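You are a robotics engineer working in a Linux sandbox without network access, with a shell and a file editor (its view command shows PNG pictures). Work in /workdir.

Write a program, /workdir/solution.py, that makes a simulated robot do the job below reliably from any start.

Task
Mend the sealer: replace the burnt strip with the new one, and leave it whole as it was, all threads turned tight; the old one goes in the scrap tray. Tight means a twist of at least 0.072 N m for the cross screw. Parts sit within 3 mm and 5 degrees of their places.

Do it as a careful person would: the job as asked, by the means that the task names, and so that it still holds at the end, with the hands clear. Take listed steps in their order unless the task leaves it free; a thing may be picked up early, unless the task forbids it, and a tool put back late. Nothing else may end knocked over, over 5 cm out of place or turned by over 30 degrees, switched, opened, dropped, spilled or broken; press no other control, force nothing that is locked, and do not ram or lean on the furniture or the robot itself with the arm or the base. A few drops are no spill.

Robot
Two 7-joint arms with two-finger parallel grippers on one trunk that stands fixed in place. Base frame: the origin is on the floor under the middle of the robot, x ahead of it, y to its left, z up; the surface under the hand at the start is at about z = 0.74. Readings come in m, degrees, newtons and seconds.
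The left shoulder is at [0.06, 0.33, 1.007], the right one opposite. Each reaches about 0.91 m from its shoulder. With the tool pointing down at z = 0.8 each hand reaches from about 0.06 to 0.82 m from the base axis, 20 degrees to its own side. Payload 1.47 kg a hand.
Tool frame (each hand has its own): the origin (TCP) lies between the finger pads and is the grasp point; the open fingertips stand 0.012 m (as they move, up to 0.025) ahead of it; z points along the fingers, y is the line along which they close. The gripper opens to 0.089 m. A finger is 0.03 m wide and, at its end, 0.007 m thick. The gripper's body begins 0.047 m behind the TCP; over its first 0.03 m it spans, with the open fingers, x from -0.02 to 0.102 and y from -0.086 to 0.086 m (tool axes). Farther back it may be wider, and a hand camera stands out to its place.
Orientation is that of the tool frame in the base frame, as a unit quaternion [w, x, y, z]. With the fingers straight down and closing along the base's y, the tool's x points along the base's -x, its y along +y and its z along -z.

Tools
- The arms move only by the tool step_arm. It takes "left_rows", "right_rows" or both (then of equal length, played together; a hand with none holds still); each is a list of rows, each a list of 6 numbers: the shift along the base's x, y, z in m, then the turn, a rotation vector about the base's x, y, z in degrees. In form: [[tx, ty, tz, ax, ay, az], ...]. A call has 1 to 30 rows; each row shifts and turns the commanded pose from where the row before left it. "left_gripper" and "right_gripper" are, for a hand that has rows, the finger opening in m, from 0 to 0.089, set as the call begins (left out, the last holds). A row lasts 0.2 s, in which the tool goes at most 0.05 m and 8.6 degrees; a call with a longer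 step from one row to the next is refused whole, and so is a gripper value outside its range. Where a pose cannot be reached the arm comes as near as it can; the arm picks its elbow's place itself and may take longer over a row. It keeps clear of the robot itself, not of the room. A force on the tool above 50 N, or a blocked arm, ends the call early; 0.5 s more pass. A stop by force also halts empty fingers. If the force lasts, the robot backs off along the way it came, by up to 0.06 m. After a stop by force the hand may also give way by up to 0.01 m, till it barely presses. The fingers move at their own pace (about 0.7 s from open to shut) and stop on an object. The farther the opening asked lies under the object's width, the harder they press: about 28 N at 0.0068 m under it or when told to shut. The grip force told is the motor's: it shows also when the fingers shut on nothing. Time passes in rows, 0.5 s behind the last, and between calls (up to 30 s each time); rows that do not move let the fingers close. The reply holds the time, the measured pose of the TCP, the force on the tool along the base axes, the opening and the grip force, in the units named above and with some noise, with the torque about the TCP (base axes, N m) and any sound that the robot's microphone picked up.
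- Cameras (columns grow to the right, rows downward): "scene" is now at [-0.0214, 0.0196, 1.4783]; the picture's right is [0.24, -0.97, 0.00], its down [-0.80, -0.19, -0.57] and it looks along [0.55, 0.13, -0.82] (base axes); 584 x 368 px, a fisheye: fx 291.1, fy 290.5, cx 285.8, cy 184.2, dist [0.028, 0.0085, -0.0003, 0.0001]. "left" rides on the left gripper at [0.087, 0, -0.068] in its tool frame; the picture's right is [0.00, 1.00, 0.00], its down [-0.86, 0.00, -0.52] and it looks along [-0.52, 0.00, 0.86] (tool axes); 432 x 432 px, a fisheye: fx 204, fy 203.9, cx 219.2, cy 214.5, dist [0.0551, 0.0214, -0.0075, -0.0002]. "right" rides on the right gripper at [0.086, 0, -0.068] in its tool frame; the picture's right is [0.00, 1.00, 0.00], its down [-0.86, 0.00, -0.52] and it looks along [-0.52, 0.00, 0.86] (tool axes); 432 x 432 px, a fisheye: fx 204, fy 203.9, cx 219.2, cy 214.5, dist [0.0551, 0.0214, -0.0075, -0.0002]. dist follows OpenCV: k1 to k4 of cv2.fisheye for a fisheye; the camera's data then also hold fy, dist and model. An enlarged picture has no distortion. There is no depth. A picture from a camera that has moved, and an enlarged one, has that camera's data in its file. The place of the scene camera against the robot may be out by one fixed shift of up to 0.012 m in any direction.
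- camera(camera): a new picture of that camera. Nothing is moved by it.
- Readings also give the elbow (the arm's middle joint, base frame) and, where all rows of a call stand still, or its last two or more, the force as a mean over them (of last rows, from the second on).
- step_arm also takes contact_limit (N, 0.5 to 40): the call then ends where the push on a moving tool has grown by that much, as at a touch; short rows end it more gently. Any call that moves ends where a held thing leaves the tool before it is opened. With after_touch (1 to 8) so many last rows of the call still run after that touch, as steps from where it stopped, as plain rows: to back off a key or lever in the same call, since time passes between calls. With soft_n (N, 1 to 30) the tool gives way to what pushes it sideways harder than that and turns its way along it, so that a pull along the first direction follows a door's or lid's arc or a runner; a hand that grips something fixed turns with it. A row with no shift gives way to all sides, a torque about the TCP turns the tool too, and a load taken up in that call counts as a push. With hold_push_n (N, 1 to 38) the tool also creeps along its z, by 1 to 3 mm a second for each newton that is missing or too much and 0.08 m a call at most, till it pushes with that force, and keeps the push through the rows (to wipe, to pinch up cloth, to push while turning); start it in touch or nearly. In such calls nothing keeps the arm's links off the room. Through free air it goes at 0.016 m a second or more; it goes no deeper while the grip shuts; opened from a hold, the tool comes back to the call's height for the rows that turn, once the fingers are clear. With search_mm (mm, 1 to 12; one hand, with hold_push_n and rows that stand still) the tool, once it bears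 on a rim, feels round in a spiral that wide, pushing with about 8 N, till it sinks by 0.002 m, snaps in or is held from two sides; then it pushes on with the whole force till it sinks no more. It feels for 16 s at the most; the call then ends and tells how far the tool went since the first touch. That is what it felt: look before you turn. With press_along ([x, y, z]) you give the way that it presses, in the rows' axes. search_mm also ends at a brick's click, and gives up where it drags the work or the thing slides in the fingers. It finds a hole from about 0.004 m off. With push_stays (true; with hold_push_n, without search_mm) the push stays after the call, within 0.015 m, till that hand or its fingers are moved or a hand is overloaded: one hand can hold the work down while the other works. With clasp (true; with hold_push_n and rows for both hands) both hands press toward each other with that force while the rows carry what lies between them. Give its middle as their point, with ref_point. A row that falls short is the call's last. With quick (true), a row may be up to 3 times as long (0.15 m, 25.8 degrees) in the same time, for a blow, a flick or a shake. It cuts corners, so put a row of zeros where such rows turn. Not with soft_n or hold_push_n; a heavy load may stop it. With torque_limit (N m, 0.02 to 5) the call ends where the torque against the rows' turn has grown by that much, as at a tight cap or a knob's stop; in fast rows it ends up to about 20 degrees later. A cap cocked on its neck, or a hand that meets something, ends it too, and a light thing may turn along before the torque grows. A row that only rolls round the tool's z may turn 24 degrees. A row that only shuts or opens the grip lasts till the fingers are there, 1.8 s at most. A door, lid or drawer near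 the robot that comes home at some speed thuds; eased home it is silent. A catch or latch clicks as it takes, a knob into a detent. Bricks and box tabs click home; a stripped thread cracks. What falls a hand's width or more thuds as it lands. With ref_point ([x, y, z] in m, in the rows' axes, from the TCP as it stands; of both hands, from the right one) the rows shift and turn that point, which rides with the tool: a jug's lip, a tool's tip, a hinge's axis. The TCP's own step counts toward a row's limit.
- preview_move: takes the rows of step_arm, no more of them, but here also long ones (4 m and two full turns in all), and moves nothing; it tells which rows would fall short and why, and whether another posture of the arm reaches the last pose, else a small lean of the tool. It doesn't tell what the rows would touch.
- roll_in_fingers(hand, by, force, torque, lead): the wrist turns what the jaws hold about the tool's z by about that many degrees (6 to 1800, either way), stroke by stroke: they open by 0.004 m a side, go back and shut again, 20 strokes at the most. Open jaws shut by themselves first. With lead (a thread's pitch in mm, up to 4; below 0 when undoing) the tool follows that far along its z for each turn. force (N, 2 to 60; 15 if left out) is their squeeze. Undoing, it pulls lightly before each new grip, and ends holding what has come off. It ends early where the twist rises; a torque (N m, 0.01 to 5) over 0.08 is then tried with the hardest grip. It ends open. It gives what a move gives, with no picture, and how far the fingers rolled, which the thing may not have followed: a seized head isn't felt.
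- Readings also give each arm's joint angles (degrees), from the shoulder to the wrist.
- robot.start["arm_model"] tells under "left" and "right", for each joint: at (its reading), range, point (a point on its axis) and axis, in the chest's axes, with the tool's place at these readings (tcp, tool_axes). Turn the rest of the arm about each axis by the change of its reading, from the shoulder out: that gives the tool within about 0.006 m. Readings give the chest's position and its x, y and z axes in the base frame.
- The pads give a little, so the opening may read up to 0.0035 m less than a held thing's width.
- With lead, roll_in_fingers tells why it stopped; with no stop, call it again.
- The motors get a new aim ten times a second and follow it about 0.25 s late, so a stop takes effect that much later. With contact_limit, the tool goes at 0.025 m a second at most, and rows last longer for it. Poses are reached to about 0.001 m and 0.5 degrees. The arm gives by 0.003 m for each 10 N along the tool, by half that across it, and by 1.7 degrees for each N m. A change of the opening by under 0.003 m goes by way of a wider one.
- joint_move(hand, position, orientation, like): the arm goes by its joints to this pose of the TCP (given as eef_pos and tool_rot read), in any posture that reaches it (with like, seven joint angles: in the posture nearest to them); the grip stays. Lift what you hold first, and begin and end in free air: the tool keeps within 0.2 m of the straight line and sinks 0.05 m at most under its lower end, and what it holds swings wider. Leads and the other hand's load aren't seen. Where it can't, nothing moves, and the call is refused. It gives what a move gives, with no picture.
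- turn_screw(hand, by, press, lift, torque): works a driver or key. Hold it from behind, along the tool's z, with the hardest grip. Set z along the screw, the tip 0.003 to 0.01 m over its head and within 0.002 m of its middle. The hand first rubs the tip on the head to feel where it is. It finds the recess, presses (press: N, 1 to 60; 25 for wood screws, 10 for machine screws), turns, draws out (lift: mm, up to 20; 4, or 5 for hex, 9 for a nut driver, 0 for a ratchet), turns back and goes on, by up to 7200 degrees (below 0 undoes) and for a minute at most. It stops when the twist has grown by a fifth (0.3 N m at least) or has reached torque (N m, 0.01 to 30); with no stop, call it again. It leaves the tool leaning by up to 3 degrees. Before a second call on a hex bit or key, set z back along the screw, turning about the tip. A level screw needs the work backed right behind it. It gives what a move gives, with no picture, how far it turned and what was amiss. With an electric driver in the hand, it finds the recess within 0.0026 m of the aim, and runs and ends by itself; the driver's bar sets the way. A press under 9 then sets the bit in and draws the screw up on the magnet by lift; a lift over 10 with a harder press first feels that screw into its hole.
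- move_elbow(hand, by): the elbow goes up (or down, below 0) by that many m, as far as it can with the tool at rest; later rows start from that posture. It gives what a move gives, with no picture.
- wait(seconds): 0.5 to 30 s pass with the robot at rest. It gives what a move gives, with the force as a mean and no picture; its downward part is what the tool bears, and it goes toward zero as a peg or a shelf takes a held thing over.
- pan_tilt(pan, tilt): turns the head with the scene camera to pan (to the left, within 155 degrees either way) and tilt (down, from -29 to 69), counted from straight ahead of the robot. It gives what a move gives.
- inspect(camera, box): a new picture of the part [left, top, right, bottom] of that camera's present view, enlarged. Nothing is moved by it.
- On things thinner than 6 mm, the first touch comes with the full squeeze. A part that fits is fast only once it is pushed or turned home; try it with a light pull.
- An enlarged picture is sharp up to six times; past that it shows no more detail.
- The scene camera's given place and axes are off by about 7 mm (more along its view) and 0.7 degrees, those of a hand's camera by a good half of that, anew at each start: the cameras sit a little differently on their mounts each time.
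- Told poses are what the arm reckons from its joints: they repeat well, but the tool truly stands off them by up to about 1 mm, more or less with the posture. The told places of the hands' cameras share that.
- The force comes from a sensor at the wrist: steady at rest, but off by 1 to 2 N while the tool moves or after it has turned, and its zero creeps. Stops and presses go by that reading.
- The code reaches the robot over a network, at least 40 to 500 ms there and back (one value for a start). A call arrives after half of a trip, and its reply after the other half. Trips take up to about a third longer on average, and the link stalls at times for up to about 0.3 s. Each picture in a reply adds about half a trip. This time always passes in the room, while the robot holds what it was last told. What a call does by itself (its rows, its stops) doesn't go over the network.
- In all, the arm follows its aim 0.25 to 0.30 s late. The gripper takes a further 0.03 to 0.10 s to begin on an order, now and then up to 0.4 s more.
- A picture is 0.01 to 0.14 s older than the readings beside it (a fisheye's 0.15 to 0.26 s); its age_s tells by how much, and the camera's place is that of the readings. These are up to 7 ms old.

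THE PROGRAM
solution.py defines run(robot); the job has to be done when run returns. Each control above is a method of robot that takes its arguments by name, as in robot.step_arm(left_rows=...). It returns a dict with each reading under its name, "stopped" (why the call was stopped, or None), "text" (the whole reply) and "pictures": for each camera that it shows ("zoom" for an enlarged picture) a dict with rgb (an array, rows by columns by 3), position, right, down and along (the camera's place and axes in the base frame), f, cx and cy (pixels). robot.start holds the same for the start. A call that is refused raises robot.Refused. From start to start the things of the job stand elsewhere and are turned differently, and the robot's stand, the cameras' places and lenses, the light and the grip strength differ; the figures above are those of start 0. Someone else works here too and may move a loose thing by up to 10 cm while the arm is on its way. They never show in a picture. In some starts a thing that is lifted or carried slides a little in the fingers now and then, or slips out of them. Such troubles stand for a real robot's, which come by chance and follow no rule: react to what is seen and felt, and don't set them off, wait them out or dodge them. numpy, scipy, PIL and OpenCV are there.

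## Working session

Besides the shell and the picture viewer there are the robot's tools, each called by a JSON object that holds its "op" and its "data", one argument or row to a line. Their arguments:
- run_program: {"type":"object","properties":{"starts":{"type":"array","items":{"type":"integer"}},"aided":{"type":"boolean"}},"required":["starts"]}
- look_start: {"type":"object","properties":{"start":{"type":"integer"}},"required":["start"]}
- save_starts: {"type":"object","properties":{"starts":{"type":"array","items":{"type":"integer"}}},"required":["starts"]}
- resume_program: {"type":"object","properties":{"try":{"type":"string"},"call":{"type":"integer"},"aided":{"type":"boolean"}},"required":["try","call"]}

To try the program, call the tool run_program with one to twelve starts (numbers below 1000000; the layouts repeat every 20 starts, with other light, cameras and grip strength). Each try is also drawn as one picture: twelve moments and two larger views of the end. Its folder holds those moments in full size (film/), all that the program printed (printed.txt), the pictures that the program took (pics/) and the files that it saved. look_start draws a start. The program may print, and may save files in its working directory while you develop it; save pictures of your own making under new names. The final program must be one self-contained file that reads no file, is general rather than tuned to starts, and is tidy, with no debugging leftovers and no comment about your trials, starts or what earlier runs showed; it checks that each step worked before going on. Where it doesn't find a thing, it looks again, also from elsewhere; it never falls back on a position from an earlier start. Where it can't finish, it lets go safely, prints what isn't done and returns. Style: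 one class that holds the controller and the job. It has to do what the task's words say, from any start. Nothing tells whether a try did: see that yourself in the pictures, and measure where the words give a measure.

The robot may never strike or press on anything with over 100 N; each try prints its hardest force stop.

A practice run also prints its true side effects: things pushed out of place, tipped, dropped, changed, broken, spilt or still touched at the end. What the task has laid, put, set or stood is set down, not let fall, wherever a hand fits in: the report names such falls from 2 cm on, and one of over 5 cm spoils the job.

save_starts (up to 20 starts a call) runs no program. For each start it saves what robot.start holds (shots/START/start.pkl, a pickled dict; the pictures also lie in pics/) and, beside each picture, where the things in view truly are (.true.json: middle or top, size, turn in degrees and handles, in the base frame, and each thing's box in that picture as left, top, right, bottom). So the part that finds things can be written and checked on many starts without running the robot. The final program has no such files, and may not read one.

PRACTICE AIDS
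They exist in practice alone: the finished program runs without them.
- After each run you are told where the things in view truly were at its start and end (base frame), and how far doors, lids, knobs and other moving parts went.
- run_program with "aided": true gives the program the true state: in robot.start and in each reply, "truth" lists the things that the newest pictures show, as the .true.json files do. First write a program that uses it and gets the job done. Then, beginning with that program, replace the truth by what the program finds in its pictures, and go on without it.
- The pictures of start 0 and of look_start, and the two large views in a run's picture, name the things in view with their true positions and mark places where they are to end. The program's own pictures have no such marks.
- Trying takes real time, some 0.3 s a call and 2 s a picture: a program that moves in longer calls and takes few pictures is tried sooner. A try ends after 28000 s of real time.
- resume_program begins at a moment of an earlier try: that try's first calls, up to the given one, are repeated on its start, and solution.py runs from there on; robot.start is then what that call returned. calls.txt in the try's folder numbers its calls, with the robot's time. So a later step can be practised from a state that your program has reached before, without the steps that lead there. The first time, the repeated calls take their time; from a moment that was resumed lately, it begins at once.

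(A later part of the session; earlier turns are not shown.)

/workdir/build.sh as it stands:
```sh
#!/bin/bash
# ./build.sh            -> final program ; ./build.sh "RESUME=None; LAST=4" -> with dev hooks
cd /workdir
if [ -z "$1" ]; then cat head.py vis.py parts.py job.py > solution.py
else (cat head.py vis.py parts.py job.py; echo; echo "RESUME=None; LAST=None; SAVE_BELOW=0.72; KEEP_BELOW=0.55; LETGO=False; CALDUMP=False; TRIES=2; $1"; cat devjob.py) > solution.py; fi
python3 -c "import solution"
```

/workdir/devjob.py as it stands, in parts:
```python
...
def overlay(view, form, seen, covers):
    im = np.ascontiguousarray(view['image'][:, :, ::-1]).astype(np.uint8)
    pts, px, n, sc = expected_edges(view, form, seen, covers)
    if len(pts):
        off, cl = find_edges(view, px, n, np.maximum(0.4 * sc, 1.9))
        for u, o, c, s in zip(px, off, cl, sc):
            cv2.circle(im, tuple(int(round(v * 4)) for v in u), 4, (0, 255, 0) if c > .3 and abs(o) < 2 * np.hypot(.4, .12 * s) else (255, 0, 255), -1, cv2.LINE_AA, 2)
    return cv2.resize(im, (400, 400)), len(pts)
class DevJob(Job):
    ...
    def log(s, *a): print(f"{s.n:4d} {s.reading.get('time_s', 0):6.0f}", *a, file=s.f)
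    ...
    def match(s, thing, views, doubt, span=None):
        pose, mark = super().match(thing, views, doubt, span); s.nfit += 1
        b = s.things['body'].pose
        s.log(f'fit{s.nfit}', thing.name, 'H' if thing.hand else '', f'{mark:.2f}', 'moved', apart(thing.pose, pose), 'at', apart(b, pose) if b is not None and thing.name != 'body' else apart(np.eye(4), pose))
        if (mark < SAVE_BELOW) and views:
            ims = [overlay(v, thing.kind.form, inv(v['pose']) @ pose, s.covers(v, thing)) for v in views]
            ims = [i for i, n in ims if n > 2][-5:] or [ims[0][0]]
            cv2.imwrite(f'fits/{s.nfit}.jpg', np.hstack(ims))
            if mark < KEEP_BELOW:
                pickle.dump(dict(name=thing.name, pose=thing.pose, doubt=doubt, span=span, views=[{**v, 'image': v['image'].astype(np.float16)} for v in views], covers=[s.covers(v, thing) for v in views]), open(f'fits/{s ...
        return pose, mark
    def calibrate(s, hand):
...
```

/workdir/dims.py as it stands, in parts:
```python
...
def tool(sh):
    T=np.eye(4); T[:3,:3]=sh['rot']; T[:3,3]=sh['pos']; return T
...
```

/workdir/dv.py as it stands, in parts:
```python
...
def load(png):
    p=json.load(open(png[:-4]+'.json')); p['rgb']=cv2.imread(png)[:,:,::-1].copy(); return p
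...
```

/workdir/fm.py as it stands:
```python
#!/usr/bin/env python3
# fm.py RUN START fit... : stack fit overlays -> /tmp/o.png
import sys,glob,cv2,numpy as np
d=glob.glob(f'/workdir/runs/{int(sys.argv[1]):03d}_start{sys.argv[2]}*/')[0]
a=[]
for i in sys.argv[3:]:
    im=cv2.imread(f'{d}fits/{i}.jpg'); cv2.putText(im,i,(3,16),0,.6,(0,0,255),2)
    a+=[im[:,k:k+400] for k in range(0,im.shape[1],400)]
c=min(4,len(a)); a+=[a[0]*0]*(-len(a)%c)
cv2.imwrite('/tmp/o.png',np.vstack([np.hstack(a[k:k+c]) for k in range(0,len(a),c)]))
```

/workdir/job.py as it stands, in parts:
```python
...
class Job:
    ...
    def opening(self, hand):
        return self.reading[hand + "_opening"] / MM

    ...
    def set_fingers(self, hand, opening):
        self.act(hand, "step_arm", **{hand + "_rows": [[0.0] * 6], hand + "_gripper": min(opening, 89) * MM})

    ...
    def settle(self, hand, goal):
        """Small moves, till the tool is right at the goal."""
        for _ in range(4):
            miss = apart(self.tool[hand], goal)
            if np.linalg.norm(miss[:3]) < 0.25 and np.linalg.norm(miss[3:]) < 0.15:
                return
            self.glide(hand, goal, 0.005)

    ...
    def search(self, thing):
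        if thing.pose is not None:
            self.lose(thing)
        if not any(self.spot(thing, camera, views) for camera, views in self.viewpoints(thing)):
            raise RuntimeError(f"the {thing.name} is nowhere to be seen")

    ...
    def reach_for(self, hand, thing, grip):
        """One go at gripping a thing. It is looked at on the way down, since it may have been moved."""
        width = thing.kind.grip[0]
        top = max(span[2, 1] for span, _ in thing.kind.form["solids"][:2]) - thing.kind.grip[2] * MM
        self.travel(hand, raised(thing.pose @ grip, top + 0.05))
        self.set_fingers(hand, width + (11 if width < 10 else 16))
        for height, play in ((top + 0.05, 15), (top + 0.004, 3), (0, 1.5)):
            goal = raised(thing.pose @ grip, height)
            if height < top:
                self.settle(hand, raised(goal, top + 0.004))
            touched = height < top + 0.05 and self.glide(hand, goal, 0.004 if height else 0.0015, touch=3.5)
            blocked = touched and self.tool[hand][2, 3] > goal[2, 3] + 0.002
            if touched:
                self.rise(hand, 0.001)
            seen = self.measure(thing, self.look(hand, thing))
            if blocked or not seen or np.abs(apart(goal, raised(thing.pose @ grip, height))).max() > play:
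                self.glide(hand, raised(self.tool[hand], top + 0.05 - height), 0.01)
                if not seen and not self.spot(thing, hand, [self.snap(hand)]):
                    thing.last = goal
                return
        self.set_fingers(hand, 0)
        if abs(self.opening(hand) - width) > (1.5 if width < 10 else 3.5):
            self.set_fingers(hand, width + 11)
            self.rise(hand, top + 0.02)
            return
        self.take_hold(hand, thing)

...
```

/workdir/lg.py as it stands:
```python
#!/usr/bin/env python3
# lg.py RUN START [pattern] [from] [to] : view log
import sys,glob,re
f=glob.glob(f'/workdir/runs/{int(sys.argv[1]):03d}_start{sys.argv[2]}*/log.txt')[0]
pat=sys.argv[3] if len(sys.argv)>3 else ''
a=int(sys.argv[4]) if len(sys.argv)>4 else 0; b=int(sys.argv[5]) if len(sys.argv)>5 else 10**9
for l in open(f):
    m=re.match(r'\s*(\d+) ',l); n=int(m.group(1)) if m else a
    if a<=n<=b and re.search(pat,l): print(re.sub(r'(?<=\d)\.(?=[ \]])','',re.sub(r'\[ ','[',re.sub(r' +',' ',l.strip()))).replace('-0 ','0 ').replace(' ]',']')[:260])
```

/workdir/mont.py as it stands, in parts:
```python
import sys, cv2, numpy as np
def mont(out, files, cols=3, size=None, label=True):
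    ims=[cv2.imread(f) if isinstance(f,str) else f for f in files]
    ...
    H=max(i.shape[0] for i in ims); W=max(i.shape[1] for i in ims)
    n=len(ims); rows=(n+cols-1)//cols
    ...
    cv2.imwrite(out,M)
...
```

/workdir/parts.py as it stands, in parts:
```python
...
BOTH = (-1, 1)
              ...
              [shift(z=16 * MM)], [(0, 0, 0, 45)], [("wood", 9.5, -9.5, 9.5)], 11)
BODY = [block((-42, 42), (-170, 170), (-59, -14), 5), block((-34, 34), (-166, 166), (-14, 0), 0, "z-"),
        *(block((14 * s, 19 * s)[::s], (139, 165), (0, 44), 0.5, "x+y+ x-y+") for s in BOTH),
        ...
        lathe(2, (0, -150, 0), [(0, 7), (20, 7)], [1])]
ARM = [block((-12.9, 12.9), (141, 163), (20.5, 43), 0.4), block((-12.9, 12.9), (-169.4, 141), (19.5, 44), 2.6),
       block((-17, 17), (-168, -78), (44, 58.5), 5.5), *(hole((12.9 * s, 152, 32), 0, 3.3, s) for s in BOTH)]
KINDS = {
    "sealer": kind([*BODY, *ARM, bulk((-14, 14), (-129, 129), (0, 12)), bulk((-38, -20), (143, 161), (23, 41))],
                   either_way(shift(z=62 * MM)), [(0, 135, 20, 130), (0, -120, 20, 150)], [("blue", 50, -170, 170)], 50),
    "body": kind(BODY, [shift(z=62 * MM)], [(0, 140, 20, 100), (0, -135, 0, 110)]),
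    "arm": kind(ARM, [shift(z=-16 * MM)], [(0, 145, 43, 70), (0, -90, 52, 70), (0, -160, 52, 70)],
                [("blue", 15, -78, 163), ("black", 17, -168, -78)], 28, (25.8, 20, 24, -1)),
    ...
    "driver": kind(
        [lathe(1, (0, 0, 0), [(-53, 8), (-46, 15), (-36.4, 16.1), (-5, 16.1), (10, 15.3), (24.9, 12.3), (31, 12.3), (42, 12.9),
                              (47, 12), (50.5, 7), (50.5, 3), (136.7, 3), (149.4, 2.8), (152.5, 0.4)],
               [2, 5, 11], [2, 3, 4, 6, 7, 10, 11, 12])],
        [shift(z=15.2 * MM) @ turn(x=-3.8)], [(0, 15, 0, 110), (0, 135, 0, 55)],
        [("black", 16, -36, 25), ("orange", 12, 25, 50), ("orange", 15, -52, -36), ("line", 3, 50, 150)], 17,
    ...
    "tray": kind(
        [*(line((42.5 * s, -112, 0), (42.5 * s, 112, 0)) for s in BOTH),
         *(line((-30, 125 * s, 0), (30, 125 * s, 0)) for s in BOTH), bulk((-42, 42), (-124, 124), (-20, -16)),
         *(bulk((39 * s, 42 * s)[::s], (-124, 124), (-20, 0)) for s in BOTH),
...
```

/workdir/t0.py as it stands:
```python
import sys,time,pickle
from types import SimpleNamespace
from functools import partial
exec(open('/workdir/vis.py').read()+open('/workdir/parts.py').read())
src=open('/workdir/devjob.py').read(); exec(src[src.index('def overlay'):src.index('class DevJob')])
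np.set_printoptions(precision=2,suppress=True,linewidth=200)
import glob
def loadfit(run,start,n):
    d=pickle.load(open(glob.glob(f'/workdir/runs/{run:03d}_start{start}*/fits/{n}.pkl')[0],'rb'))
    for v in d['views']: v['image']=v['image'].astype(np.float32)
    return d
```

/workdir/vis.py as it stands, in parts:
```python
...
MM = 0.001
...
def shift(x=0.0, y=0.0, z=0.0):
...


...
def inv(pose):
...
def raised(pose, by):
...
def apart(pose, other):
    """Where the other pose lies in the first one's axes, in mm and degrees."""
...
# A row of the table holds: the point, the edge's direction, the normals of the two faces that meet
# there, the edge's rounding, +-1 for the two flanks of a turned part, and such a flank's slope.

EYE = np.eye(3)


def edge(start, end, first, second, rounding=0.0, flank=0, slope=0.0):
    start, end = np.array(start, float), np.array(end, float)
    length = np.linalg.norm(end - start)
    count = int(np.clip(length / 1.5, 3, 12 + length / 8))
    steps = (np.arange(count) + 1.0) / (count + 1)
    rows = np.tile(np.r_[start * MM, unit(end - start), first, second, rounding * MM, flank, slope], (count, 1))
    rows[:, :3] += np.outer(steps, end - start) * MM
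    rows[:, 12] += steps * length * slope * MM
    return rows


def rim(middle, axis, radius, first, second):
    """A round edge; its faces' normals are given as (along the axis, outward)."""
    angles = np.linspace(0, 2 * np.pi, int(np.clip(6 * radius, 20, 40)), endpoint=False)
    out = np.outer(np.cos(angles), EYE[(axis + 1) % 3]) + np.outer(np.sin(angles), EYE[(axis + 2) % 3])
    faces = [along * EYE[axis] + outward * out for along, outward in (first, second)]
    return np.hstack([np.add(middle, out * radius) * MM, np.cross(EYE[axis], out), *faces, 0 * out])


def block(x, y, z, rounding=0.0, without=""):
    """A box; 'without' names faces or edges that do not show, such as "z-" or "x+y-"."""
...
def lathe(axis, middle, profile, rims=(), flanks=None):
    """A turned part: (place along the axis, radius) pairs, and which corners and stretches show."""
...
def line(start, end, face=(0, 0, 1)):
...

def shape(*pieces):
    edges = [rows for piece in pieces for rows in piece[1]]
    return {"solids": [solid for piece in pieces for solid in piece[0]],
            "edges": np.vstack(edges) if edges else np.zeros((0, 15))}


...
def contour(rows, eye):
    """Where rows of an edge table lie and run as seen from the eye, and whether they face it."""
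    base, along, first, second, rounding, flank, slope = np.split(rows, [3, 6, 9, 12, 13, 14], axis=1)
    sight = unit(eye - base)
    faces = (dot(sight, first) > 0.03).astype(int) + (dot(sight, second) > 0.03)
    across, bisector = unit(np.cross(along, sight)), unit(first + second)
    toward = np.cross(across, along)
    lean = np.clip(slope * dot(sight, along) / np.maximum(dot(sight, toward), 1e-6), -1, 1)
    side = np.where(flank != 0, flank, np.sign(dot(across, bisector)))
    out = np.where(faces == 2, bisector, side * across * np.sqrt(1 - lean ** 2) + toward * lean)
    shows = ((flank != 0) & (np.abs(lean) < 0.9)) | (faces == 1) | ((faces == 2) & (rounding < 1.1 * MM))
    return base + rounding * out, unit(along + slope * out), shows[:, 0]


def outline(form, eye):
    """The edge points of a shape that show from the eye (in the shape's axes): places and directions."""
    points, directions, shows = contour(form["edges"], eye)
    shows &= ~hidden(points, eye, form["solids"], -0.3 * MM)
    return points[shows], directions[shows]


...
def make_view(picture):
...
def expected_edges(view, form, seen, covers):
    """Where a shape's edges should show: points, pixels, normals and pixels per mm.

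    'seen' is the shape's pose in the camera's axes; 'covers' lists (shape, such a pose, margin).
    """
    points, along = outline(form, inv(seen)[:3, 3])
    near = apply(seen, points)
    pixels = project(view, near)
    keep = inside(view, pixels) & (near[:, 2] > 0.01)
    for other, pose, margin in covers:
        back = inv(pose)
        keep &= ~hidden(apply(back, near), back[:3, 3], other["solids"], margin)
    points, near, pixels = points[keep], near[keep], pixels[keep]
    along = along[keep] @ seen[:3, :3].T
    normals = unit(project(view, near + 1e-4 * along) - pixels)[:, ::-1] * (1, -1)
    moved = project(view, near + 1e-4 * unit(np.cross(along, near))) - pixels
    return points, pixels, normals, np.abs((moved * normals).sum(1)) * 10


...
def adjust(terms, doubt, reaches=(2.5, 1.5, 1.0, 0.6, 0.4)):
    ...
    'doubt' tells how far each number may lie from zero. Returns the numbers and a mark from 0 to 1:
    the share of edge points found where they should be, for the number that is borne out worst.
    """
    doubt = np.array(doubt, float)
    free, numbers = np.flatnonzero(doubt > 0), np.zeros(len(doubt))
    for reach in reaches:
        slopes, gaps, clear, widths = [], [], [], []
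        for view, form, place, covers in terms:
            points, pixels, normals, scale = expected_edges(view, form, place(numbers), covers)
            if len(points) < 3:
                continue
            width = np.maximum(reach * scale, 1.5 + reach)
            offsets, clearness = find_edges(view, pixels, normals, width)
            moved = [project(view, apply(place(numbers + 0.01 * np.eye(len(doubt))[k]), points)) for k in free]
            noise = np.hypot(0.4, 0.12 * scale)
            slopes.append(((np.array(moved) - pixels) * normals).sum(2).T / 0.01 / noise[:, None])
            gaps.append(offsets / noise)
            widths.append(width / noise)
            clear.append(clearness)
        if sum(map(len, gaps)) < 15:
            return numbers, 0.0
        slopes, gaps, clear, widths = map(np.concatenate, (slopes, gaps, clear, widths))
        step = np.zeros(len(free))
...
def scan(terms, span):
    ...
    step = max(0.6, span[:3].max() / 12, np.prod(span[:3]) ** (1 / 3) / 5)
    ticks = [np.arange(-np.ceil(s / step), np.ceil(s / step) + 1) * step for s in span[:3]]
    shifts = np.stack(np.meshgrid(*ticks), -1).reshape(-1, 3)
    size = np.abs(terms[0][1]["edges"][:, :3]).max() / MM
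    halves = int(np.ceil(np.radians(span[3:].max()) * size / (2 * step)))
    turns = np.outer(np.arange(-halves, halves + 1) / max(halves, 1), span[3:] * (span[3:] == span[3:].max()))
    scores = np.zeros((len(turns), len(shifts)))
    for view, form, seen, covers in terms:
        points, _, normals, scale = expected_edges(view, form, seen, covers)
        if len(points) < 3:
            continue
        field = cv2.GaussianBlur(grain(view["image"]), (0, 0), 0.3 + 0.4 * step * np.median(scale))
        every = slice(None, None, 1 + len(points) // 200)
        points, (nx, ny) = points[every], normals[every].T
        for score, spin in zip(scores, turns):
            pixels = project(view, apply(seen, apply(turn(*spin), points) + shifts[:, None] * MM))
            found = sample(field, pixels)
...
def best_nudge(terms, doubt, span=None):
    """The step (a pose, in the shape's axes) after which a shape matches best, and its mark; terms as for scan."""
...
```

View /tmp/o.png

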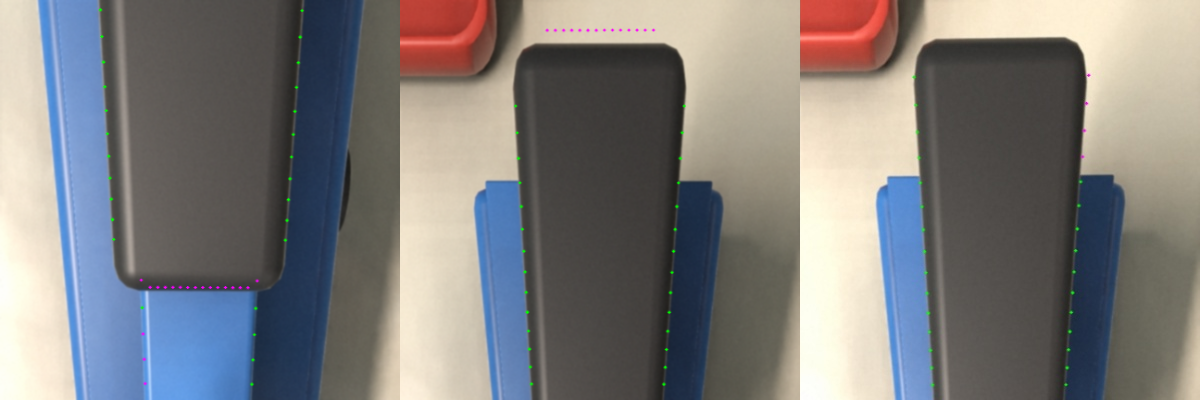

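```bash
cd /workdir && head -5 runs/022_start47/calls.txt | cut -c1-150; sed -n '140,156p' runs/022_start47/calls.txt | cut -c1-100; tail -2 runs/022_start47/calls.txt | cut -c1-100; ls runs/022_start47/pics | tail -2; df -h /workdir | tail -1; du -sh runs; nproc; free -g | head -2; cat dims.py
```

```text
1 1.3 s pan_tilt
2 1.4 s camera
3 4.8 s step_arm
4 6.1 s step_arm
5 10.3 s step_arm
140 181.1 s step_arm
141 185.0 s step_arm
142 185.2 s camera
143 185.4 s inspect
144 188.0 s step_arm
145 188.9 s step_arm
146 189.8 s step_arm
147 189.9 s camera
148 190.1 s inspect
149 190.4 s inspect
150 190.6 s inspect
151 194.6 s step_arm
152 194.8 s camera
153 195.0 s inspect
154 195.2 s inspect
155 197.7 s step_arm
156 198.6 s step_arm
266 305.3 s inspect
267 305.5 s inspect
300_zoom.json
300_zoom.png
/dev/vda        252G  5.8G   76G   8% /
4.4G	runs
2
               total        used        free      shared  buff/cache   available
Mem:               3           0           2           0           1           3
# dev: fit model dimensions + poses to pictures
from dv import *
from mont import mont
class Fit:
    """vars: name -> (value array, doubt array). terms: (view, formfn(V), seenfn(V), coversfn(V))"""
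    def __init__(s): s.V={}; s.D={}; s.V0={}; s.terms=[]
    def var(s,name,val,doubt):
        s.V[name]=np.atleast_1d(np.array(val,float)).copy(); s.V0[name]=s.V[name].copy(); s.D[name]=np.broadcast_to(np.array(doubt,float),s.V[name].shape).copy()
    def dims(s,doubt=2,**kw):
        for k,v in kw.items():
            if isinstance(v,tuple): s.var(k,v[0]+1.37e-3,v[1])
            else: s.var(k,v+1.37e-3,doubt)
    class G:
        def __init__(g,V): g.V=V; g.used=set()
        def __getattr__(g,k):
            g.used.add(k); v=g.V[k]; return v[0] if len(v)==1 else v
        def __getitem__(g,k): return g.__getattr__(k)
    def pts(s,form,seen,rows): return apply(seen,contour(form['edges'][rows],inv(seen)[:3,3])[0])
    def run(s,reaches=(3,2,1.5,1,0.7,0.5,0.4),quiet=False):
        idx={}; n=0
        for k in s.V:
            for j in range(len(s.V[k])):
                if s.D[k][j]>0: idx[k,j]=n; n+=1
        d=np.array([s.D[k][j] for k,j in idx])
        for reach in reaches:
            J=[];g=[];c=[];w=[]; s.sh=[]
            for view,ff,sf,cf in s.terms:
                G1=s.G(s.V); form=ff(G1); G2=s.G(s.V); seen=sf(G2)
                p,px,nr,sc,rows=expected_edges(view,form,seen,cf(s.G(s.V)) if cf else [])
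                if len(p)<3: s.sh.append(0); continue
                width=np.maximum(reach*sc,1.5+reach); off,cl=find_edges(view,px,nr,width); noise=np.hypot(0.4,0.12*sc)
                Jt=np.zeros((len(p),n),np.float32)
                for k in G1.used|G2.used:
                    for j in range(len(s.V[k])):
                        if (k,j) not in idx: continue
                        e=1e-4; s.V[k][j]+=e; f2=ff(s.G(s.V)) if k in G1.used else form
                        if len(f2['edges'])==len(form['edges']):
                            Jt[:,idx[k,j]]=np.clip(((project(view,s.pts(f2,sf(s.G(s.V)),rows))-px)*nr).sum(1)/e/noise,-1e3,1e3)
                        s.V[k][j]-=e
                J.append(Jt); g.append(off/noise); c.append(cl); w.append(width/noise); s.sh.append(np.mean((cl>0.3)&(np.abs(off/noise)<2)))
            J,g,c,w=map(np.concatenate,(J,g,c,w)); x=np.array([s.V[k][j]-s.V0[k][j] for k,j in idx]); st=np.zeros(n)
            for _ in range(6):
                W=0.2*c/(1+((g-J@st)/(0.4*w))**2)**2; N=J.T@(J*W[:,None])+np.diag(d**-2.)
                st=np.linalg.solve(N,J.T@(W*g)-x/d**2)
            for (k,j),i in idx.items(): s.V[k][j]+=st[i]
        sd=np.sqrt(np.diag(np.linalg.inv(N))); s.sd={kj:sd[i] for kj,i in idx.items()}
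        if not quiet: s.report()
    def report(s,skip='_'):
        print(' '.join(f"{k}={v[0]:.2f}({s.sd.get((k,0),0):.2f})" for k,v in s.V.items() if len(v)==1 and s.D[k][0]>0))
        for k,v in s.V.items():
            if len(v)>1 and not k.startswith(skip): print(k,v,'sd',np.array([s.sd.get((k,j),0) for j in range(len(v))]))
        print('share',np.array(s.sh))
    def pics(s,out,which=None,cols=3,size=None,k=1.25):
        by={}
        for view,ff,sf,cf in s.terms:
            G=s.G(s.V); by.setdefault(id(view),(view,[]))[1].append((ff(G),sf(G),cf(G) if cf else []))
        L=list(by.values()); L=L if which is None else [L[i] for i in which]
        mont(out,[draw(v,it,k) for v,it in L],cols,size)
def tool(sh):
    T=np.eye(4); T[:3,:3]=sh['rot']; T[:3,3]=sh['pos']; return T
def tips(w): return -29.9+55*np.cos(np.arcsin((w/2-9)/55))
def GRIPW(w):
    w*=1000; t=tips(w); P=[bulk((-36,36),(-52,52),(-170,-47))]
    for s in (-1,1):
        P+=[bulk((-16,16),sorted((s*w/2,s*(w/2+7))),(t-45,t)),bulk((-16,16),sorted((s*(w/2+3),s*(w/2+12))),(t-45,t-14)),bulk((-17,17),sorted((s*(w/2+3),s*(w/2+26))),(t-75,t-42)),bulk((-17,17),sorted((s*(w/4+10),s*(w/2+45))),(-70,t-58))]
    return shape(*P)
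EYES={'right':[2.74,.04,-4.87,-.11,-.28,.15],'left':[0.2,-2.92,0.64,-0.24,-0.08,0.76]}
def adder(F):
    def add(sh,name,forms,sd=1):
        v=make_view(sh['pic']); T=tool(sh); c=inv(nudge(v['told'],EYES[sh['hand']])); G=GRIPW(sh['w'])
        if name not in F.V: F.var(name,[0]*6,np.array([.3,.3,.3,.03,.03,.03])*sd)
        pl=[(f,lambda g,p=p:c@nudge(T,g[name])@inv(T)@p(g)) for f,p in forms]
        for k,(f,p) in enumerate(pl):
            F.terms.append((v,f,p,lambda g,k=k:[(G,c@T,0.001)]+[(f2(g),p2(g),-0.0003) for j,(f2,p2) in enumerate(pl) if j!=k]))
    return add
def staged(F,first=(5,4,3,2,1.5)):
    D=dict(F.D)
    for k in F.D:
        if len(F.D[k])==1: F.D[k]=F.D[k]*0
    F.run(first,1); F.D=D; F.run()
```

```bash
cd /workdir && python3 - <<'EOF'
j=open('job.py').read()
j=j.replace("((top + 0.05, 15), (top + 0.004, 3), (0, 1.5))","((top + 0.05, 15), (top + 0.004, 5), (0, 4))")
j=j.replace('''        self.set_fingers(hand, 0)
        if abs(self.opening(hand) - width) > (1.5''','''        goal = thing.pose @ grip
        self.settle(hand, raised(goal, self.tool[hand][2, 3] - goal[2, 3]))
        self.set_fingers(hand, 0)
        if abs(self.opening(hand) - width) > (1.5''')
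open('job.py','w').write(j)
p=open('parts.py').read()
p=p.replace("(-168, -78), (44, 58.5)","(-166.5, -77.7), (44, 58.5)")
open('parts.py','w').write(p)
d=open('devjob.py').read()
a=d.index("            if mark < KEEP_BELOW:"); b=d.index("        return pose, mark")
d=d[:a]+"""        pickle.dump(dict(name=thing.name, pose=thing.pose, result=pose, mark=mark, doubt=doubt, span=span, hand=thing.hand, tool=dict(s.tool), views=[{k: x for k, x in v.items() if k != 'image'} for v in views], things={n: t.pose for n, t in s.things.items() if t.pose is not None and t is not thing}), open(f'fits/{s.nfit}.pkl', 'wb'))
"""+d[b:]
open('devjob.py','w').write(d)
t=open('t0.py').read()
t=t[:t.index('def loadfit')]+'''import json,os
_IDX={}
def rundir(run,start): return glob.glob(f'/workdir/runs/{run:03d}_start{start}')[0] if glob.glob(f'/workdir/runs/{run:03d}_start{start}') else glob.glob(f'/workdir/runs/{run:03d}_start{start}*')[0]
def _key(l): return tuple(np.round(np.r_[l['position'],l['along'],l['f'],l['cx'],l.get('age_s',0)],4))
def loadpic(png):
    p=json.load(open(png[:-4]+'.json')); p['rgb']=cv2.imread(png)[:,:,::-1].copy(); return p
def loadfit(run,start,n):
    R=rundir(run,start)
    if R not in _IDX:
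        fs=sorted(glob.glob(R+'/pics/*.json')); _IDX[R]=(fs,np.array([_key(json.load(open(f))) for f in fs]))
    d=pickle.load(open(f'{R}/fits/{n}.pkl','rb')); fs,K=_IDX[R]
    for v in d['views']:
        f=fs[np.abs((K-_key(v['lens']))*(1e3,1e3,1e3,1e3,1e3,1e3,.1,.1,100)).sum(1).argmin()]; v['file']=f[:-5]+'.png'
        v['image']=make_view(loadpic(v['file']))['image']
    d['covers']=[[(f,inv(v['pose'])@p,.0003) for f,p in v['hands']]+[(KINDS[k].form,inv(v['pose'])@p,-.0003) for k,p in d['things'].items() if k in KINDS] for v in d['views']]
    return d
def fitlist(run,start,name):
    import re
    return [(int(m.group(1)),m.group(2)=='H',float(m.group(3))) for l in open(rundir(run,start)+'/log.txt') for m in [re.search(r'fit(\\d+) '+name+r' (H?) *([\\d.]+)',l)] if m]
def refit(d,doubt=None,span='same',pose=None):
    pose=d['pose'] if pose is None else pose
    by,m=best_nudge([(v,KINDS[d['name']].form,inv(v['pose'])@pose,c) for v,c in zip(d['views'],d['covers'])],d['doubt'] if doubt is None else doubt,d['span'] if isinstance(span,str) else span)
    return pose@by,m
def show(items,out='/tmp/o.png',cols=4):
    a=[overlay(v,KINDS[d['name']].form,inv(v['pose'])@p,c) for d,p in items for v,c in zip(d['views'],d['covers'])]
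    a=[i for i,n in a if n>2]; c=min(cols,len(a)); a+=[a[0]*0]*(-len(a)%c)
    cv2.imwrite(out,np.vstack([np.hstack(a[k:k+c]) for k in range(0,len(a),c)]))
'''
open('t0.py','w').write(t)
EOF
./build.sh "LAST=5; SAVE_BELOW=1.1; TRIES=1; RESUME='/workdir/runs/022_start0/state4.pkl'"; ./lg.py 22 0 STEP
```

```text
0 0 STEP 0 find the sealer and the tools real 0
64 55 STEP 1 pull the hinge pin real 127
99 157 STEP 2 lift off the arm real 172
178 247 STEP 3 lay the new strip ready real 266
235 309 STEP 4 undo the right screw real 326
```

{"op": "resume_program", "data": {
  "try": "022_start0",
  "call": 235,
  "aided": true
}}

```text
start 0: the program ran to its end; ended at 404 s after 66 calls; force stops 0; side effects: none; picture: runs/023_start0/film.png
truly, at the start (base frame, m): new strip middle [0.272, 0.3, 0.764], turned -90.0 degrees; strip cover middle [0.402, 0.03, 0.82], turned -90.0 degrees; sealer arm middle [0.402, 0.027, 0.851], turned -90.0 degrees; hinge pin middle [0.395, 0.182, 0.846], turned -90.0 degrees; sealer scrap top [0.48, -0.305, 0.756], turned -90.0 degrees; sealer body middle [0.4, 0.03, 0.805], turned -90.0 degrees; scrap tray middle [0.48, -0.305, 0.762], turned -90.0 degrees; sealer board middle [0.467, 0.0, 0.754], turned -90.0 degrees; cross screwdriver middle [0.262, -0.27, 0.767], turned 90.0 degrees; leaflet middle [0.635, 0.2, 0.885], turned -90.0 degrees
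truly, at the end (base frame, m): new strip middle [0.246, 0.03, 0.756], turned -90.0 degrees; strip cover middle [0.402, 0.03, 0.82], turned -90.0 degrees; sealer arm middle [0.296, 0.029, 0.773], turned -90.0 degrees; hinge pin middle [0.396, 0.303, 0.761], turned -90.0 degrees; sealer scrap top [0.48, -0.305, 0.756], turned -90.0 degrees; cross screwdriver middle [0.262, -0.27, 0.767], turned 90.0 degrees; scrap tray middle [0.48, -0.305, 0.762], turned -90.0 degrees; sealer body middle [0.4, 0.03, 0.805], turned -90.0 degrees; sealer board middle [0.467, 0.0, 0.754], turned -90.0 degrees
Trying to undo the right screw: the driver could not be gripped.
Gave up: the driver could not be gripped. Not done: undo the right screw.
```

```bash
cd /workdir && ./lg.py 23 0 '' 0 1000 | cut -c1-200 | head -70
```

```text
235 310 STEP 4 undo the right screw real 0
236 312 step_ l 8 [246.2 30.5 1049.5] [0.3 -0.1 90] F [0.4, 0.0, -0.5] w 25.8
237 316 step_ l 16 [329 499.7 1050.2] [0 0.1 90.1] F [-0.1, 0.1, -0.3] w 25.8 [66, -80, -45, 126, -51, 118, -64]
238 320 step_ r 12 [311.4 -169.4 1050.7] [0 -0.1 -89.8] F [2.6, 0.7, -1.5] w 88.9 [39, -36, -5, 135, -3, 81, -54]
239 322 step_ r 6 [311.1 -170.8 941.6] [0 0.1 -90.3] F [2.3, 1.0, -1.6] w 88.9
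240 323 step_ r 1 [310.9 -170.8 941.8] [0 0 -90.3] F [2.4, 0.8, -1.7] w 88.9
242 325 step_ r 1 [310.9 -170.8 941.8] [0 0 -90.3] F [2.4, 0.9, -1.6] w 50.2
244 328 step_ r 10 [401.1 90.5 941.4] [0 -0.1 -90.3] F [2.3, 1.0, -1.8] w 50.2 [46, 15, 6, 102, -2, 63, -38]
247 328 fit55 body 0.60 moved [1.82 0.96 0.6 0 0 0.31] at [403.01 31.11 814.57 0 0 0.22]
247 328 cal 0.79 [2.56 0.04 -6.48 0.05 -0.14 -0.1] [402.72 31.29 814.41 0 0 0.21]
248 334 step_ r 9 [403.5 -168.8 942.5] [0 0 -89.6] F [2.4, 1.1, -1.7] w 50.2
250 334 cal 0.83 [2.67 0.03 -6.46 0.04 -0.17 -0.05] [402.42 31.1 814.48 0 0 0.16]
251 339 step_ r 13 [402.9 -108.8 942.8] [-0.3 0 0.3] F [0.0, -0.2, 0.3] w 50.2 [47, -10, -14, 132, -3, 58, -145]
253 339 cal 0.82 [2.8 0.09 -6.39 0.03 -0.22 -0.01] [402.06 30.67 814.58 0 0 0.1]
254 347 step_ r 26 [381.4 -109.5 942.2] [0 -0.2 -179.9] F [3.3, 1.5, -2.4] w 50.2 [28, -14, 6, 135, 2, 58, 33]
256 347 cal 0.83 [2.67 0.03 -6.29 -0.02 -0.17 -0.03] [402.33 30.32 814.64 0 0 0.14]
256 347 CAL right [2.67 0.03 -6.29 -0.02 -0.17 -0.03] [402.33 30.32 814.64 0 0 0.14]
257 352 step_ r 13 [259.2 -291.3 942.4] [-2.9 -2.9 -90.4] F [2.5, 1.0, -1.3] w 50.2 [38, -61, -18, 163, -19, 79, -57]
258 354 step_ r 5 [260.1 -291.6 855.4] [-3.1 -3.1 -90.4] F [2.5, 0.8, -1.8] w 50.2
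259 356 step_ r 1 [260 -291.6 855.6] [-3.1 -3.1 -90.4] F [2.4, 0.9, -1.8] w 46.0
262 356 fit56 driver 0.49 moved [2.44 1.18 0.33 0 0 0.06] at [-140.92 -349.28 -47.54 -3.8 -0.16 -0.5]
263 359 step_ r 1 [260 -291.6 855.6] [-3.1 -3.1 -90.4] F [2.4, 1.0, -1.8] w 46.0
265 359 fit57 driver 0.83 moved [0.63 12.32 0.08 0 0 -0.36] at [-140.87 -349.7 -47.54 -3.8 -0.01 -0.36]
266 364 step_ r 1 [262 -291.2 854.1] [-3.1 -3.1 -90.4] F [2.6, 1.0, -1.9] w 46.0
267 365 step_ r 1 [261.9 -291.2 854.1] [-3.1 -3.1 -90.4] F [2.6, 0.8, -1.7] w 46.0
270 365 fit58 driver 0.49 moved [-0.16 0.68 -0.12 0 0 -0.12] at [-141.03 -349.03 -47.7 -3.8 -0.02 -0.48]
271 368 step_ r 1 [261.9 -291.2 854.1] [-3.1 -3.1 -90.4] F [2.6, 0.9, -1.7] w 46.0
273 368 fit59 driver 0.78 moved [-0.88 2.59 -0.13 0 0 -0.32] at [-140.88 -348.93 -47.1 -3.8 -0.01 -0.32]
274 373 step_ r 1 [261.9 -291.2 854.1] [-3.1 -3.1 -90.4] F [2.5, 1.0, -1.9] w 46.0
277 373 fit60 driver 0.38 moved [-0.14 -0.09 -0.35 0 0 -0.15] at [-141.03 -349.04 -47.44 -3.8 -0.02 -0.47]
278 376 step_ r 1 [261.9 -291.2 854.1] [-3.1 -3.1 -90.4] F [2.5, 0.9, -1.8] w 46.0
280 376 fit61 driver 0.87 moved [-0.94 12.73 0.07 0 0 -0.31] at [-140.94 -349.3 -47.57 -3.8 -0.01 -0.31]
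281 381 step_ r 1 [261.9 -291.2 854.1] [-3.1 -3.1 -90.4] F [2.6, 0.9, -1.8] w 46.0
284 381 fit62 driver 0.49 moved [-0.11 0.28 -0.14 0 0 -0.16] at [-141.05 -349.02 -47.73 -3.8 -0.02 -0.48]
285 384 step_ r 1 [261.9 -291.2 854.1] [-3.1 -3.1 -90.4] F [2.5, 0.8, -1.8] w 46.0
287 384 fit63 driver 0.87 moved [-0.94 12.72 0.06 0 0 -0.32] at [-140.94 -349.31 -47.58 -3.8 -0.01 -0.32]
288 389 step_ r 1 [261.9 -291.2 854.1] [-3.1 -3.1 -90.4] F [2.5, 0.9, -1.8] w 46.0
291 389 fit64 driver 0.49 moved [-0.12 0.29 -0.11 0 0 -0.17] at [-141.06 -349.02 -47.71 -3.8 -0.02 -0.48]
292 392 step_ r 1 [261.9 -291.2 854.1] [-3.1 -3.1 -90.4] F [2.6, 0.7, -1.6] w 46.0
294 392 fit65 driver 0.87 moved [-0.94 12.73 0.07 0 0 -0.32] at [-140.94 -349.3 -47.58 -3.8 -0.01 -0.32]
295 397 step_ r 1 [261.9 -291.2 854.1] [-3.1 -3.1 -90.4] F [2.3, 1.0, -1.7] w 46.0
298 397 fit66 driver 0.49 moved [-0.12 0.28 -0.13 0 0 -0.16] at [-141.06 -349.02 -47.73 -3.8 -0.02 -0.48]
299 400 step_ r 1 [261.9 -291.2 854.1] [-3.1 -3.1 -90.4] F [2.4, 1.0, -1.7] w 46.0
301 400 fit67 driver 0.86 moved [-0.94 12.71 0.07 0 0 -0.32] at [-140.94 -349.32 -47.58 -3.8 -0.01 -0.32]
301 400 TROUBLE the driver could not be gripped
301 400 STEP 5 undo the left screw real 83
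301 400 END real 83
```

```bash
cd /workdir && ./fm.py 23 0 58 59 55
```

```text
(no output)
```

View /tmp/o.png

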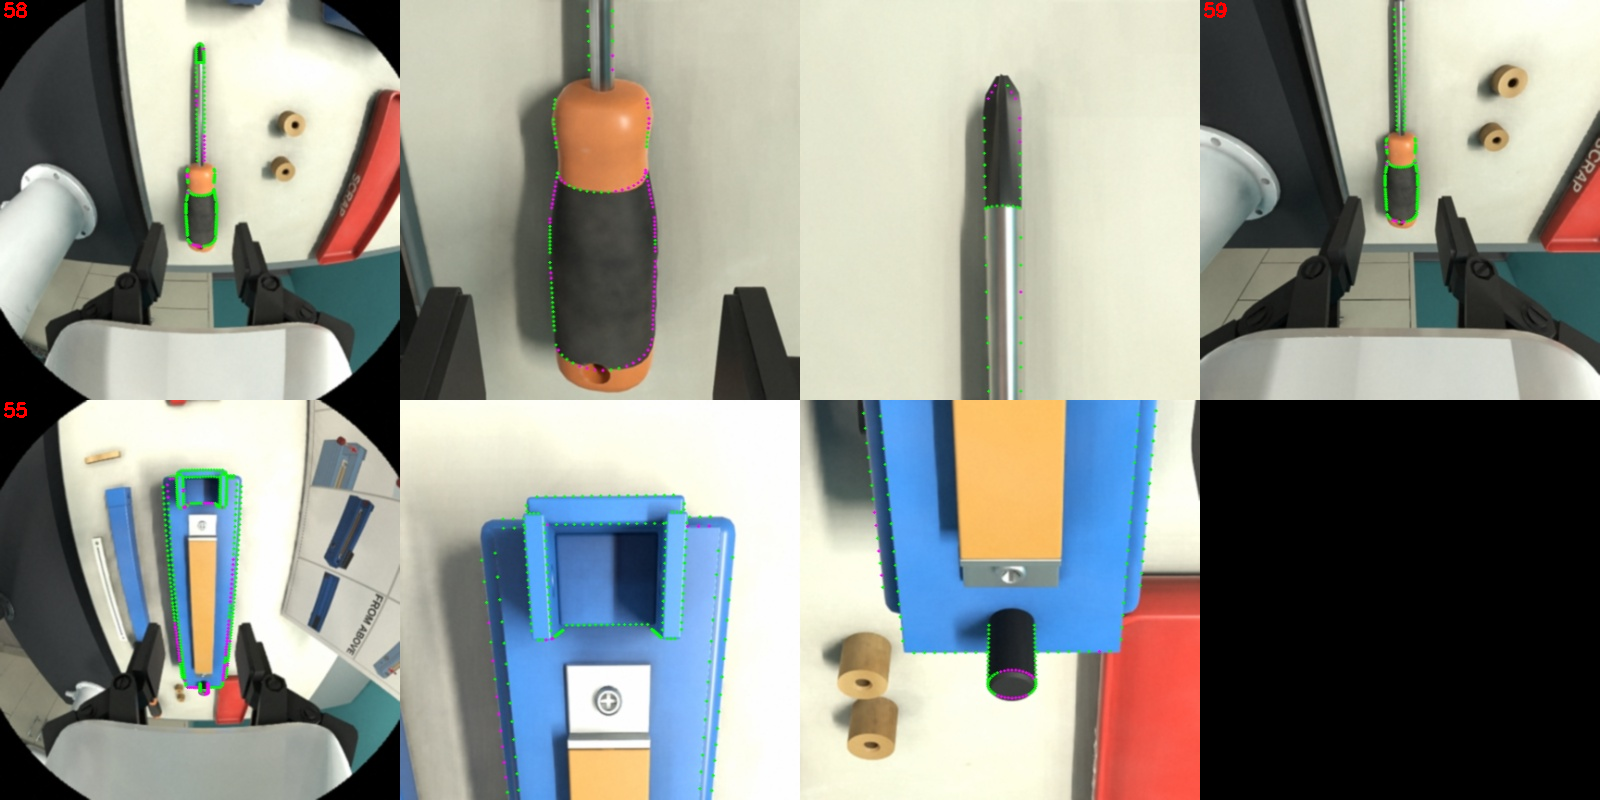

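```bash
cd /workdir && python3 - <<'EOF'
v=open('vis.py').read()
v=v.replace("""there, the edge's rounding, +-1 for the two flanks of a turned part, and such a flank's slope.""","""there, the edge's rounding, +-1 for the two flanks of a turned part, such a flank's slope, and how
# far (mm) the true edge may lie off.""")
v=v.replace("rounding * MM, flank, slope], (count, 1))","rounding * MM, flank, slope, SLACK], (count, 1))")
v=v.replace("EYE = np.eye(3)\n","EYE = np.eye(3)\nSLACK = 0.12\n")
v=v.replace("np.cross(EYE[axis], out), *faces, 0 * out])","np.cross(EYE[axis], out), *faces,\n                      np.tile((0, 0, 0, SLACK), (len(out), 1))])")
v=v.replace('''def shape(*pieces):''','''def roughly(slack, piece):
    for rows in piece[1]:
        rows[:, -1] = slack
    return piece


def shape(*pieces):''')
v=v.replace("np.zeros((0, 15))","np.zeros((0, 16))")
v=v.replace("flank, slope = np.split(rows, [3, 6, 9, 12, 13, 14], axis=1)","flank, slope, _ = np.split(rows, [3, 6, 9, 12, 13, 14, 15], axis=1)")
v=v.replace('''(in the shape's axes): places and directions."""''','''(in its axes): places, directions and slack."""''')
v=v.replace("    return points[shows], directions[shows]\n",'    return points[shows], directions[shows], form["edges"][shows, -1]\n')
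v=v.replace("points, pixels, normals and pixels per mm.","points, pixels, normals, pixels per mm and slack.")
v=v.replace("    points, along = outline(","    points, along, slack = outline(")
v=v.replace("np.abs((moved * normals).sum(1)) * 10\n","np.abs((moved * normals).sum(1)) * 10, slack[keep]\n")
v=v.replace("points, pixels, normals, scale = expected_edges(view, form, place","points, pixels, normals, scale, slack = expected_edges(view, form, place")
v=v.replace("width = np.maximum(reach * scale, 1.5 + reach)","width = np.maximum(np.maximum(reach, 3 * slack) * scale, 1.5 + reach)")
v=v.replace("noise = np.hypot(0.4, 0.12 * scale)","noise = np.hypot(0.4, slack * scale)")
v=v.replace("points, _, normals, scale = expected_edges","points, _, normals, scale, _ = expected_edges")
open('vis.py','w').write(v)
d=open('devjob.py').read()
d=d.replace("pts, px, n, sc = expected_edges","pts, px, n, sc, sl = expected_edges").replace("np.maximum(0.4 * sc, 1.9))","np.maximum(np.maximum(0.4, 3 * sl) * sc, 1.9))").replace("for u, o, c, s in zip(px, off, cl, sc):","for u, o, c, s in zip(px, off, cl, sc * sl):").replace("np.hypot(.4, .12 * s)","np.hypot(.4, s)")
open('devjob.py','w').write(d)
p=open('parts.py').read()
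p=p.replace("BODY = [block((-42, 42), (-170, 170), (-59, -14), 5), block(","BODY = [roughly(0.3, block((-42, 42), (-170, 170), (-59, -14), 5)), block(")
p=p.replace("block((-12.9, 12.9), (-169.4, 141), (19.5, 44), 2.6),\n       block((-17, 17), (-166.5, -77.7), (44, 58.5), 5.5), ","roughly(0.2, block((-12.9, 12.9), (-169.4, 141), (19.5, 44), 2.6)),\n       roughly(0.35, block((-17, 17), (-166.5, -77.7), (44, 58.5), 5.5)),\n       ")
a=p.index("        [lathe(1, (0, 0, 0), [(-53, 8)"); b=p.index("        [shift(z=15.2")
p=p[:a]+'''        [roughly(0.45, lathe(1, (0, 0, 0), [(-53, 8), (-46, 15), (-36.4, 16.1), (-5, 16.1), (10, 15.3), (24.9, 12.3),
                                            (31, 12.3), (42, 12.9), (47, 12), (50.5, 7)], [2, 5], [2, 3, 4, 6, 7])),
         lathe(1, (0, 0, 0), [(50.5, 3), (136.7, 3), (149.4, 2.8), (152.5, 0.4)], [1])],
'''+p[b:]
p=p.replace("[*(line((42.5 * s, -112, 0), (42.5 * s, 112, 0)) for s in BOTH),\n         *(line((-30, 125 * s, 0), (30, 125 * s, 0)) for s in BOTH),","[*(roughly(0.6, line((42.5 * s, -112, 0), (42.5 * s, 112, 0))) for s in BOTH),\n         *(roughly(0.6, line((-30, 125 * s, 0), (30, 125 * s, 0))) for s in BOTH),")
open('parts.py','w').write(p)
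EOF
python3 - <<'EOF'
exec(open('/workdir/t0.py').read())
for n in (55,56,58,59,60):
    d=loadfit(23,0,n); p,m=refit(d); print(n,d['name'],round(d['mark'],2),round(m,2),apart(d['result'],p))
EOF
./build.sh "LAST=5; SAVE_BELOW=1.1; TRIES=1; RESUME='/workdir/runs/022_start0/state4.pkl'"
```

```text
55 body 0.6 0.59 [0.   0.   0.   0.   0.   0.01]
56 driver 0.49 0.8 [ 0.06 -0.01  0.14  0.   -0.    0.03]
58 driver 0.49 0.8 [ 0.12 -0.03  0.24 -0.    0.    0.05]
59 driver 0.78 0.87 [-0.02  0.01  0.05  0.    0.   -0.  ]
60 driver 0.38 0.8 [ 0.12 -0.03  0.25  0.   -0.    0.05]
```

{"op": "resume_program", "data": {
  "try": "022_start0",
  "call": 235,
  "aided": true
}}

```text
start 0: the program ran to its end; ended at 405 s after 60 calls; force stops 0; side effects: sealer driver is still touched; picture: runs/024_start0/film.png
truly, at the start (base frame, m): new strip middle [0.272, 0.3, 0.764], turned -90.0 degrees; strip cover middle [0.402, 0.03, 0.82], turned -90.0 degrees; sealer arm middle [0.402, 0.027, 0.851], turned -90.0 degrees; hinge pin middle [0.395, 0.182, 0.846], turned -90.0 degrees; sealer scrap top [0.48, -0.305, 0.756], turned -90.0 degrees; sealer body middle [0.4, 0.03, 0.805], turned -90.0 degrees; scrap tray middle [0.48, -0.305, 0.762], turned -90.0 degrees; sealer board middle [0.467, 0.0, 0.754], turned -90.0 degrees; cross screwdriver middle [0.262, -0.27, 0.767], turned 90.0 degrees; leaflet middle [0.635, 0.2, 0.885], turned -90.0 degrees
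truly, at the end (base frame, m): new strip middle [0.246, 0.03, 0.756], turned -90.0 degrees; strip cover middle [0.402, 0.03, 0.82], turned -90.0 degrees; sealer arm middle [0.296, 0.029, 0.773], turned -90.0 degrees; hinge pin middle [0.396, 0.303, 0.761], turned -90.0 degrees; cross screw middle [0.402, 0.148, 0.813], turned -90.0 degrees; cross screw middle [0.402, -0.088, 0.813], turned -90.0 degrees; sealer scrap top [0.48, -0.305, 0.756], turned -90.0 degrees; cross screwdriver middle [0.403, -0.056, 1.007], turned -89.0 degrees; sealer body middle [0.4, 0.03, 0.805], turned -90.0 degrees; sealer board middle [0.467, 0.0, 0.754], turned -90.0 degrees; scrap tray middle [0.48, -0.305, 0.762], turned -90.0 degrees; leaflet middle [0.635, 0.2, 0.885], turned -90.0 degrees
Trying to undo the right screw: the left hand cannot make out the driver.
Gave up: the left hand cannot make out the driver. Not done: undo the right screw.
```

```bash
cd /workdir && ./lg.py 24 0 '' 257 1000 | cut -c1-200 | head -70; ./fm.py 24 0 59 60
```

```text
257 347 cal 0.83 [2.79 0.06 -6.35 0 -0.21 0.01] [402.47 30.23 814.64 0 0 0.1]
257 347 CAL right [2.79 0.06 -6.35 0 -0.21 0.01] [402.47 30.23 814.64 0 0 0.1]
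258 352 step_ r 13 [258.4 -290.8 941.6] [-2.9 -2.9 -90.2] F [2.5, 0.9, -2.1] w 50.2 [37, -61, -18, 163, -19, 79, -57]
259 354 step_ r 5 [260.4 -291.5 854.7] [-2.9 -3.1 -90.3] F [2.6, 1.0, -1.9] w 50.2
260 355 step_ r 1 [260.3 -291.7 854.9] [-2.8 -3.2 -90.3] F [2.6, 0.9, -1.8] w 46.0
263 355 fit56 driver 0.82 moved [2.55 1.39 0.48 0 0 0.05] at [-140.7 -349.07 -47.39 -3.8 -0.16 -0.47]
264 361 step_ r 12 [261.9 -291.1 809.6] [-2.9 -3.1 -90.8] F [0.0, 0.2, -0.1] w 46.0 [32, -43, -27, 178, -30, 47, -55]
267 361 fit57 driver 0.55 moved [-0.41 -0.09 0.35 0 0 0.08] at [-141.11 -349.13 -47.04 -3.8 -0.16 -0.39]
268 364 step_ r 1 [261.5 -290.9 808.6] [-2.8 -3.2 -90.2] F [0.1, -0.2, 0.0] w 46.0
269 365 step_ r 1 [261.6 -289.7 809.7] [-2.8 -3.2 -90.2] F [0.0, 0.0, 0.0] w 46.0
270 366 step_ r 1 [262.7 -290 809.8] [-2.8 -3.2 -90.2] F [0.1, -0.1, 0.0] w 46.0
271 367 step_ r 1 [261.5 -291 809.8] [-3.2 -2.7 -90.3] F [0.1, -0.3, 0.2] w 46.0
272 372 step_ r 20 [261.9 -290.5 778.7] [-2.9 -3.1 -90.4] F [0.0, 0.0, 0.2] w 46.0 [32, -32, -28, 179, -34, 35, -54]
275 372 fit58 driver 0.72 moved [0.01 -0.23 0.63 0 0 -0.1] at [-141.1 -349.32 -46.4 -3.8 -0.16 -0.49]
276 375 step_ r 1 [261.7 -291.1 778.9] [-2.9 -3.1 -90.4] F [0.2, 0.3, -0.2] w 46.0
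277 376 step_ r 1 [261.8 -289.8 779] [-2.9 -3.1 -90.4] F [0.0, 0.1, 0.0] w 46.0
278 377 step_ r 1 [262 -290.3 778.9] [-2.5 -3.4 -90.2] F [-0.2, -0.1, -0.1] w 46.0
279 378 step_ r 1 [262.3 -290.6 779] [-2.9 -3.1 -90.2] F [0.1, 0.2, -0.2] w 46.0
280 380 step_ r 1 [262.2 -290.6 779] [-2.9 -3.1 -90.2] F [0.0, -0.2, -0.1] w 30.0
281 382 step_ r 8 [262.3 -290.8 809.1] [-2.9 -3.1 -90.2] F [0.2, 0.1, -0.9] w 30.0
282 384 step_ r 8 [262.4 -290.5 1020.1] [-3.1 -3.1 -90.3] F [0.2, 0.0, -1.1] w 30.0
283 390 step_ r 26 [372 -259.9 1020.2] [-0.3 -0.1 89.7] F [0.0, 0.0, -1.1] w 30.0 [-8, -33, 17, 137, 9, 75, 94]
284 391 step_ r 1 [371.6 -259.6 1029.2] [-0.1 0 89.9] F [-0.1, 0.1, -0.5] w 30.0
285 394 step_ r 8 [402.7 -48.2 1029.2] [34.8 -35.5 84.8] F [-0.5, -0.5, -0.4] w 30.0
288 394 fit59 driver H 0.83 moved [-0.25 -0.7 -0.32 0.17 0.02 0.3] at [0.35 -49.88 224.76 0.64 68.47 -166.41]
289 396 step_ r 1 [402.6 -49.1 1029.2] [35.9 -35.2 85.1] F [-0.1, -0.4, -0.9] w 30.0
290 398 step_ l 1 [331.2 499.5 1049.9] [0.1 0 90] F [0.0, 0.3, -0.1] w 58.1
291 399 step_ l 3 [331.6 499.1 1121.9] [0.1 0 90] F [0.1, -0.1, -0.2] w 58.1
292 403 step_ l 15 [401.6 60.9 1121.6] [-44.7 0.4 0.6] F [0.0, 0.2, 0.1] w 58.1 [123, -87, -52, 126, -53, 74, -102]
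295 403 fit60 driver H 0.39 moved [-4.1 8.91 -0.54 -0.02 0 0.46] at [4.28 -55.46 219.25 -0.17 68.95 -165.47]
295 403 TROUBLE the left hand cannot make out the driver
295 403 STEP 5 undo the left screw real 61
295 403 END real 61
```

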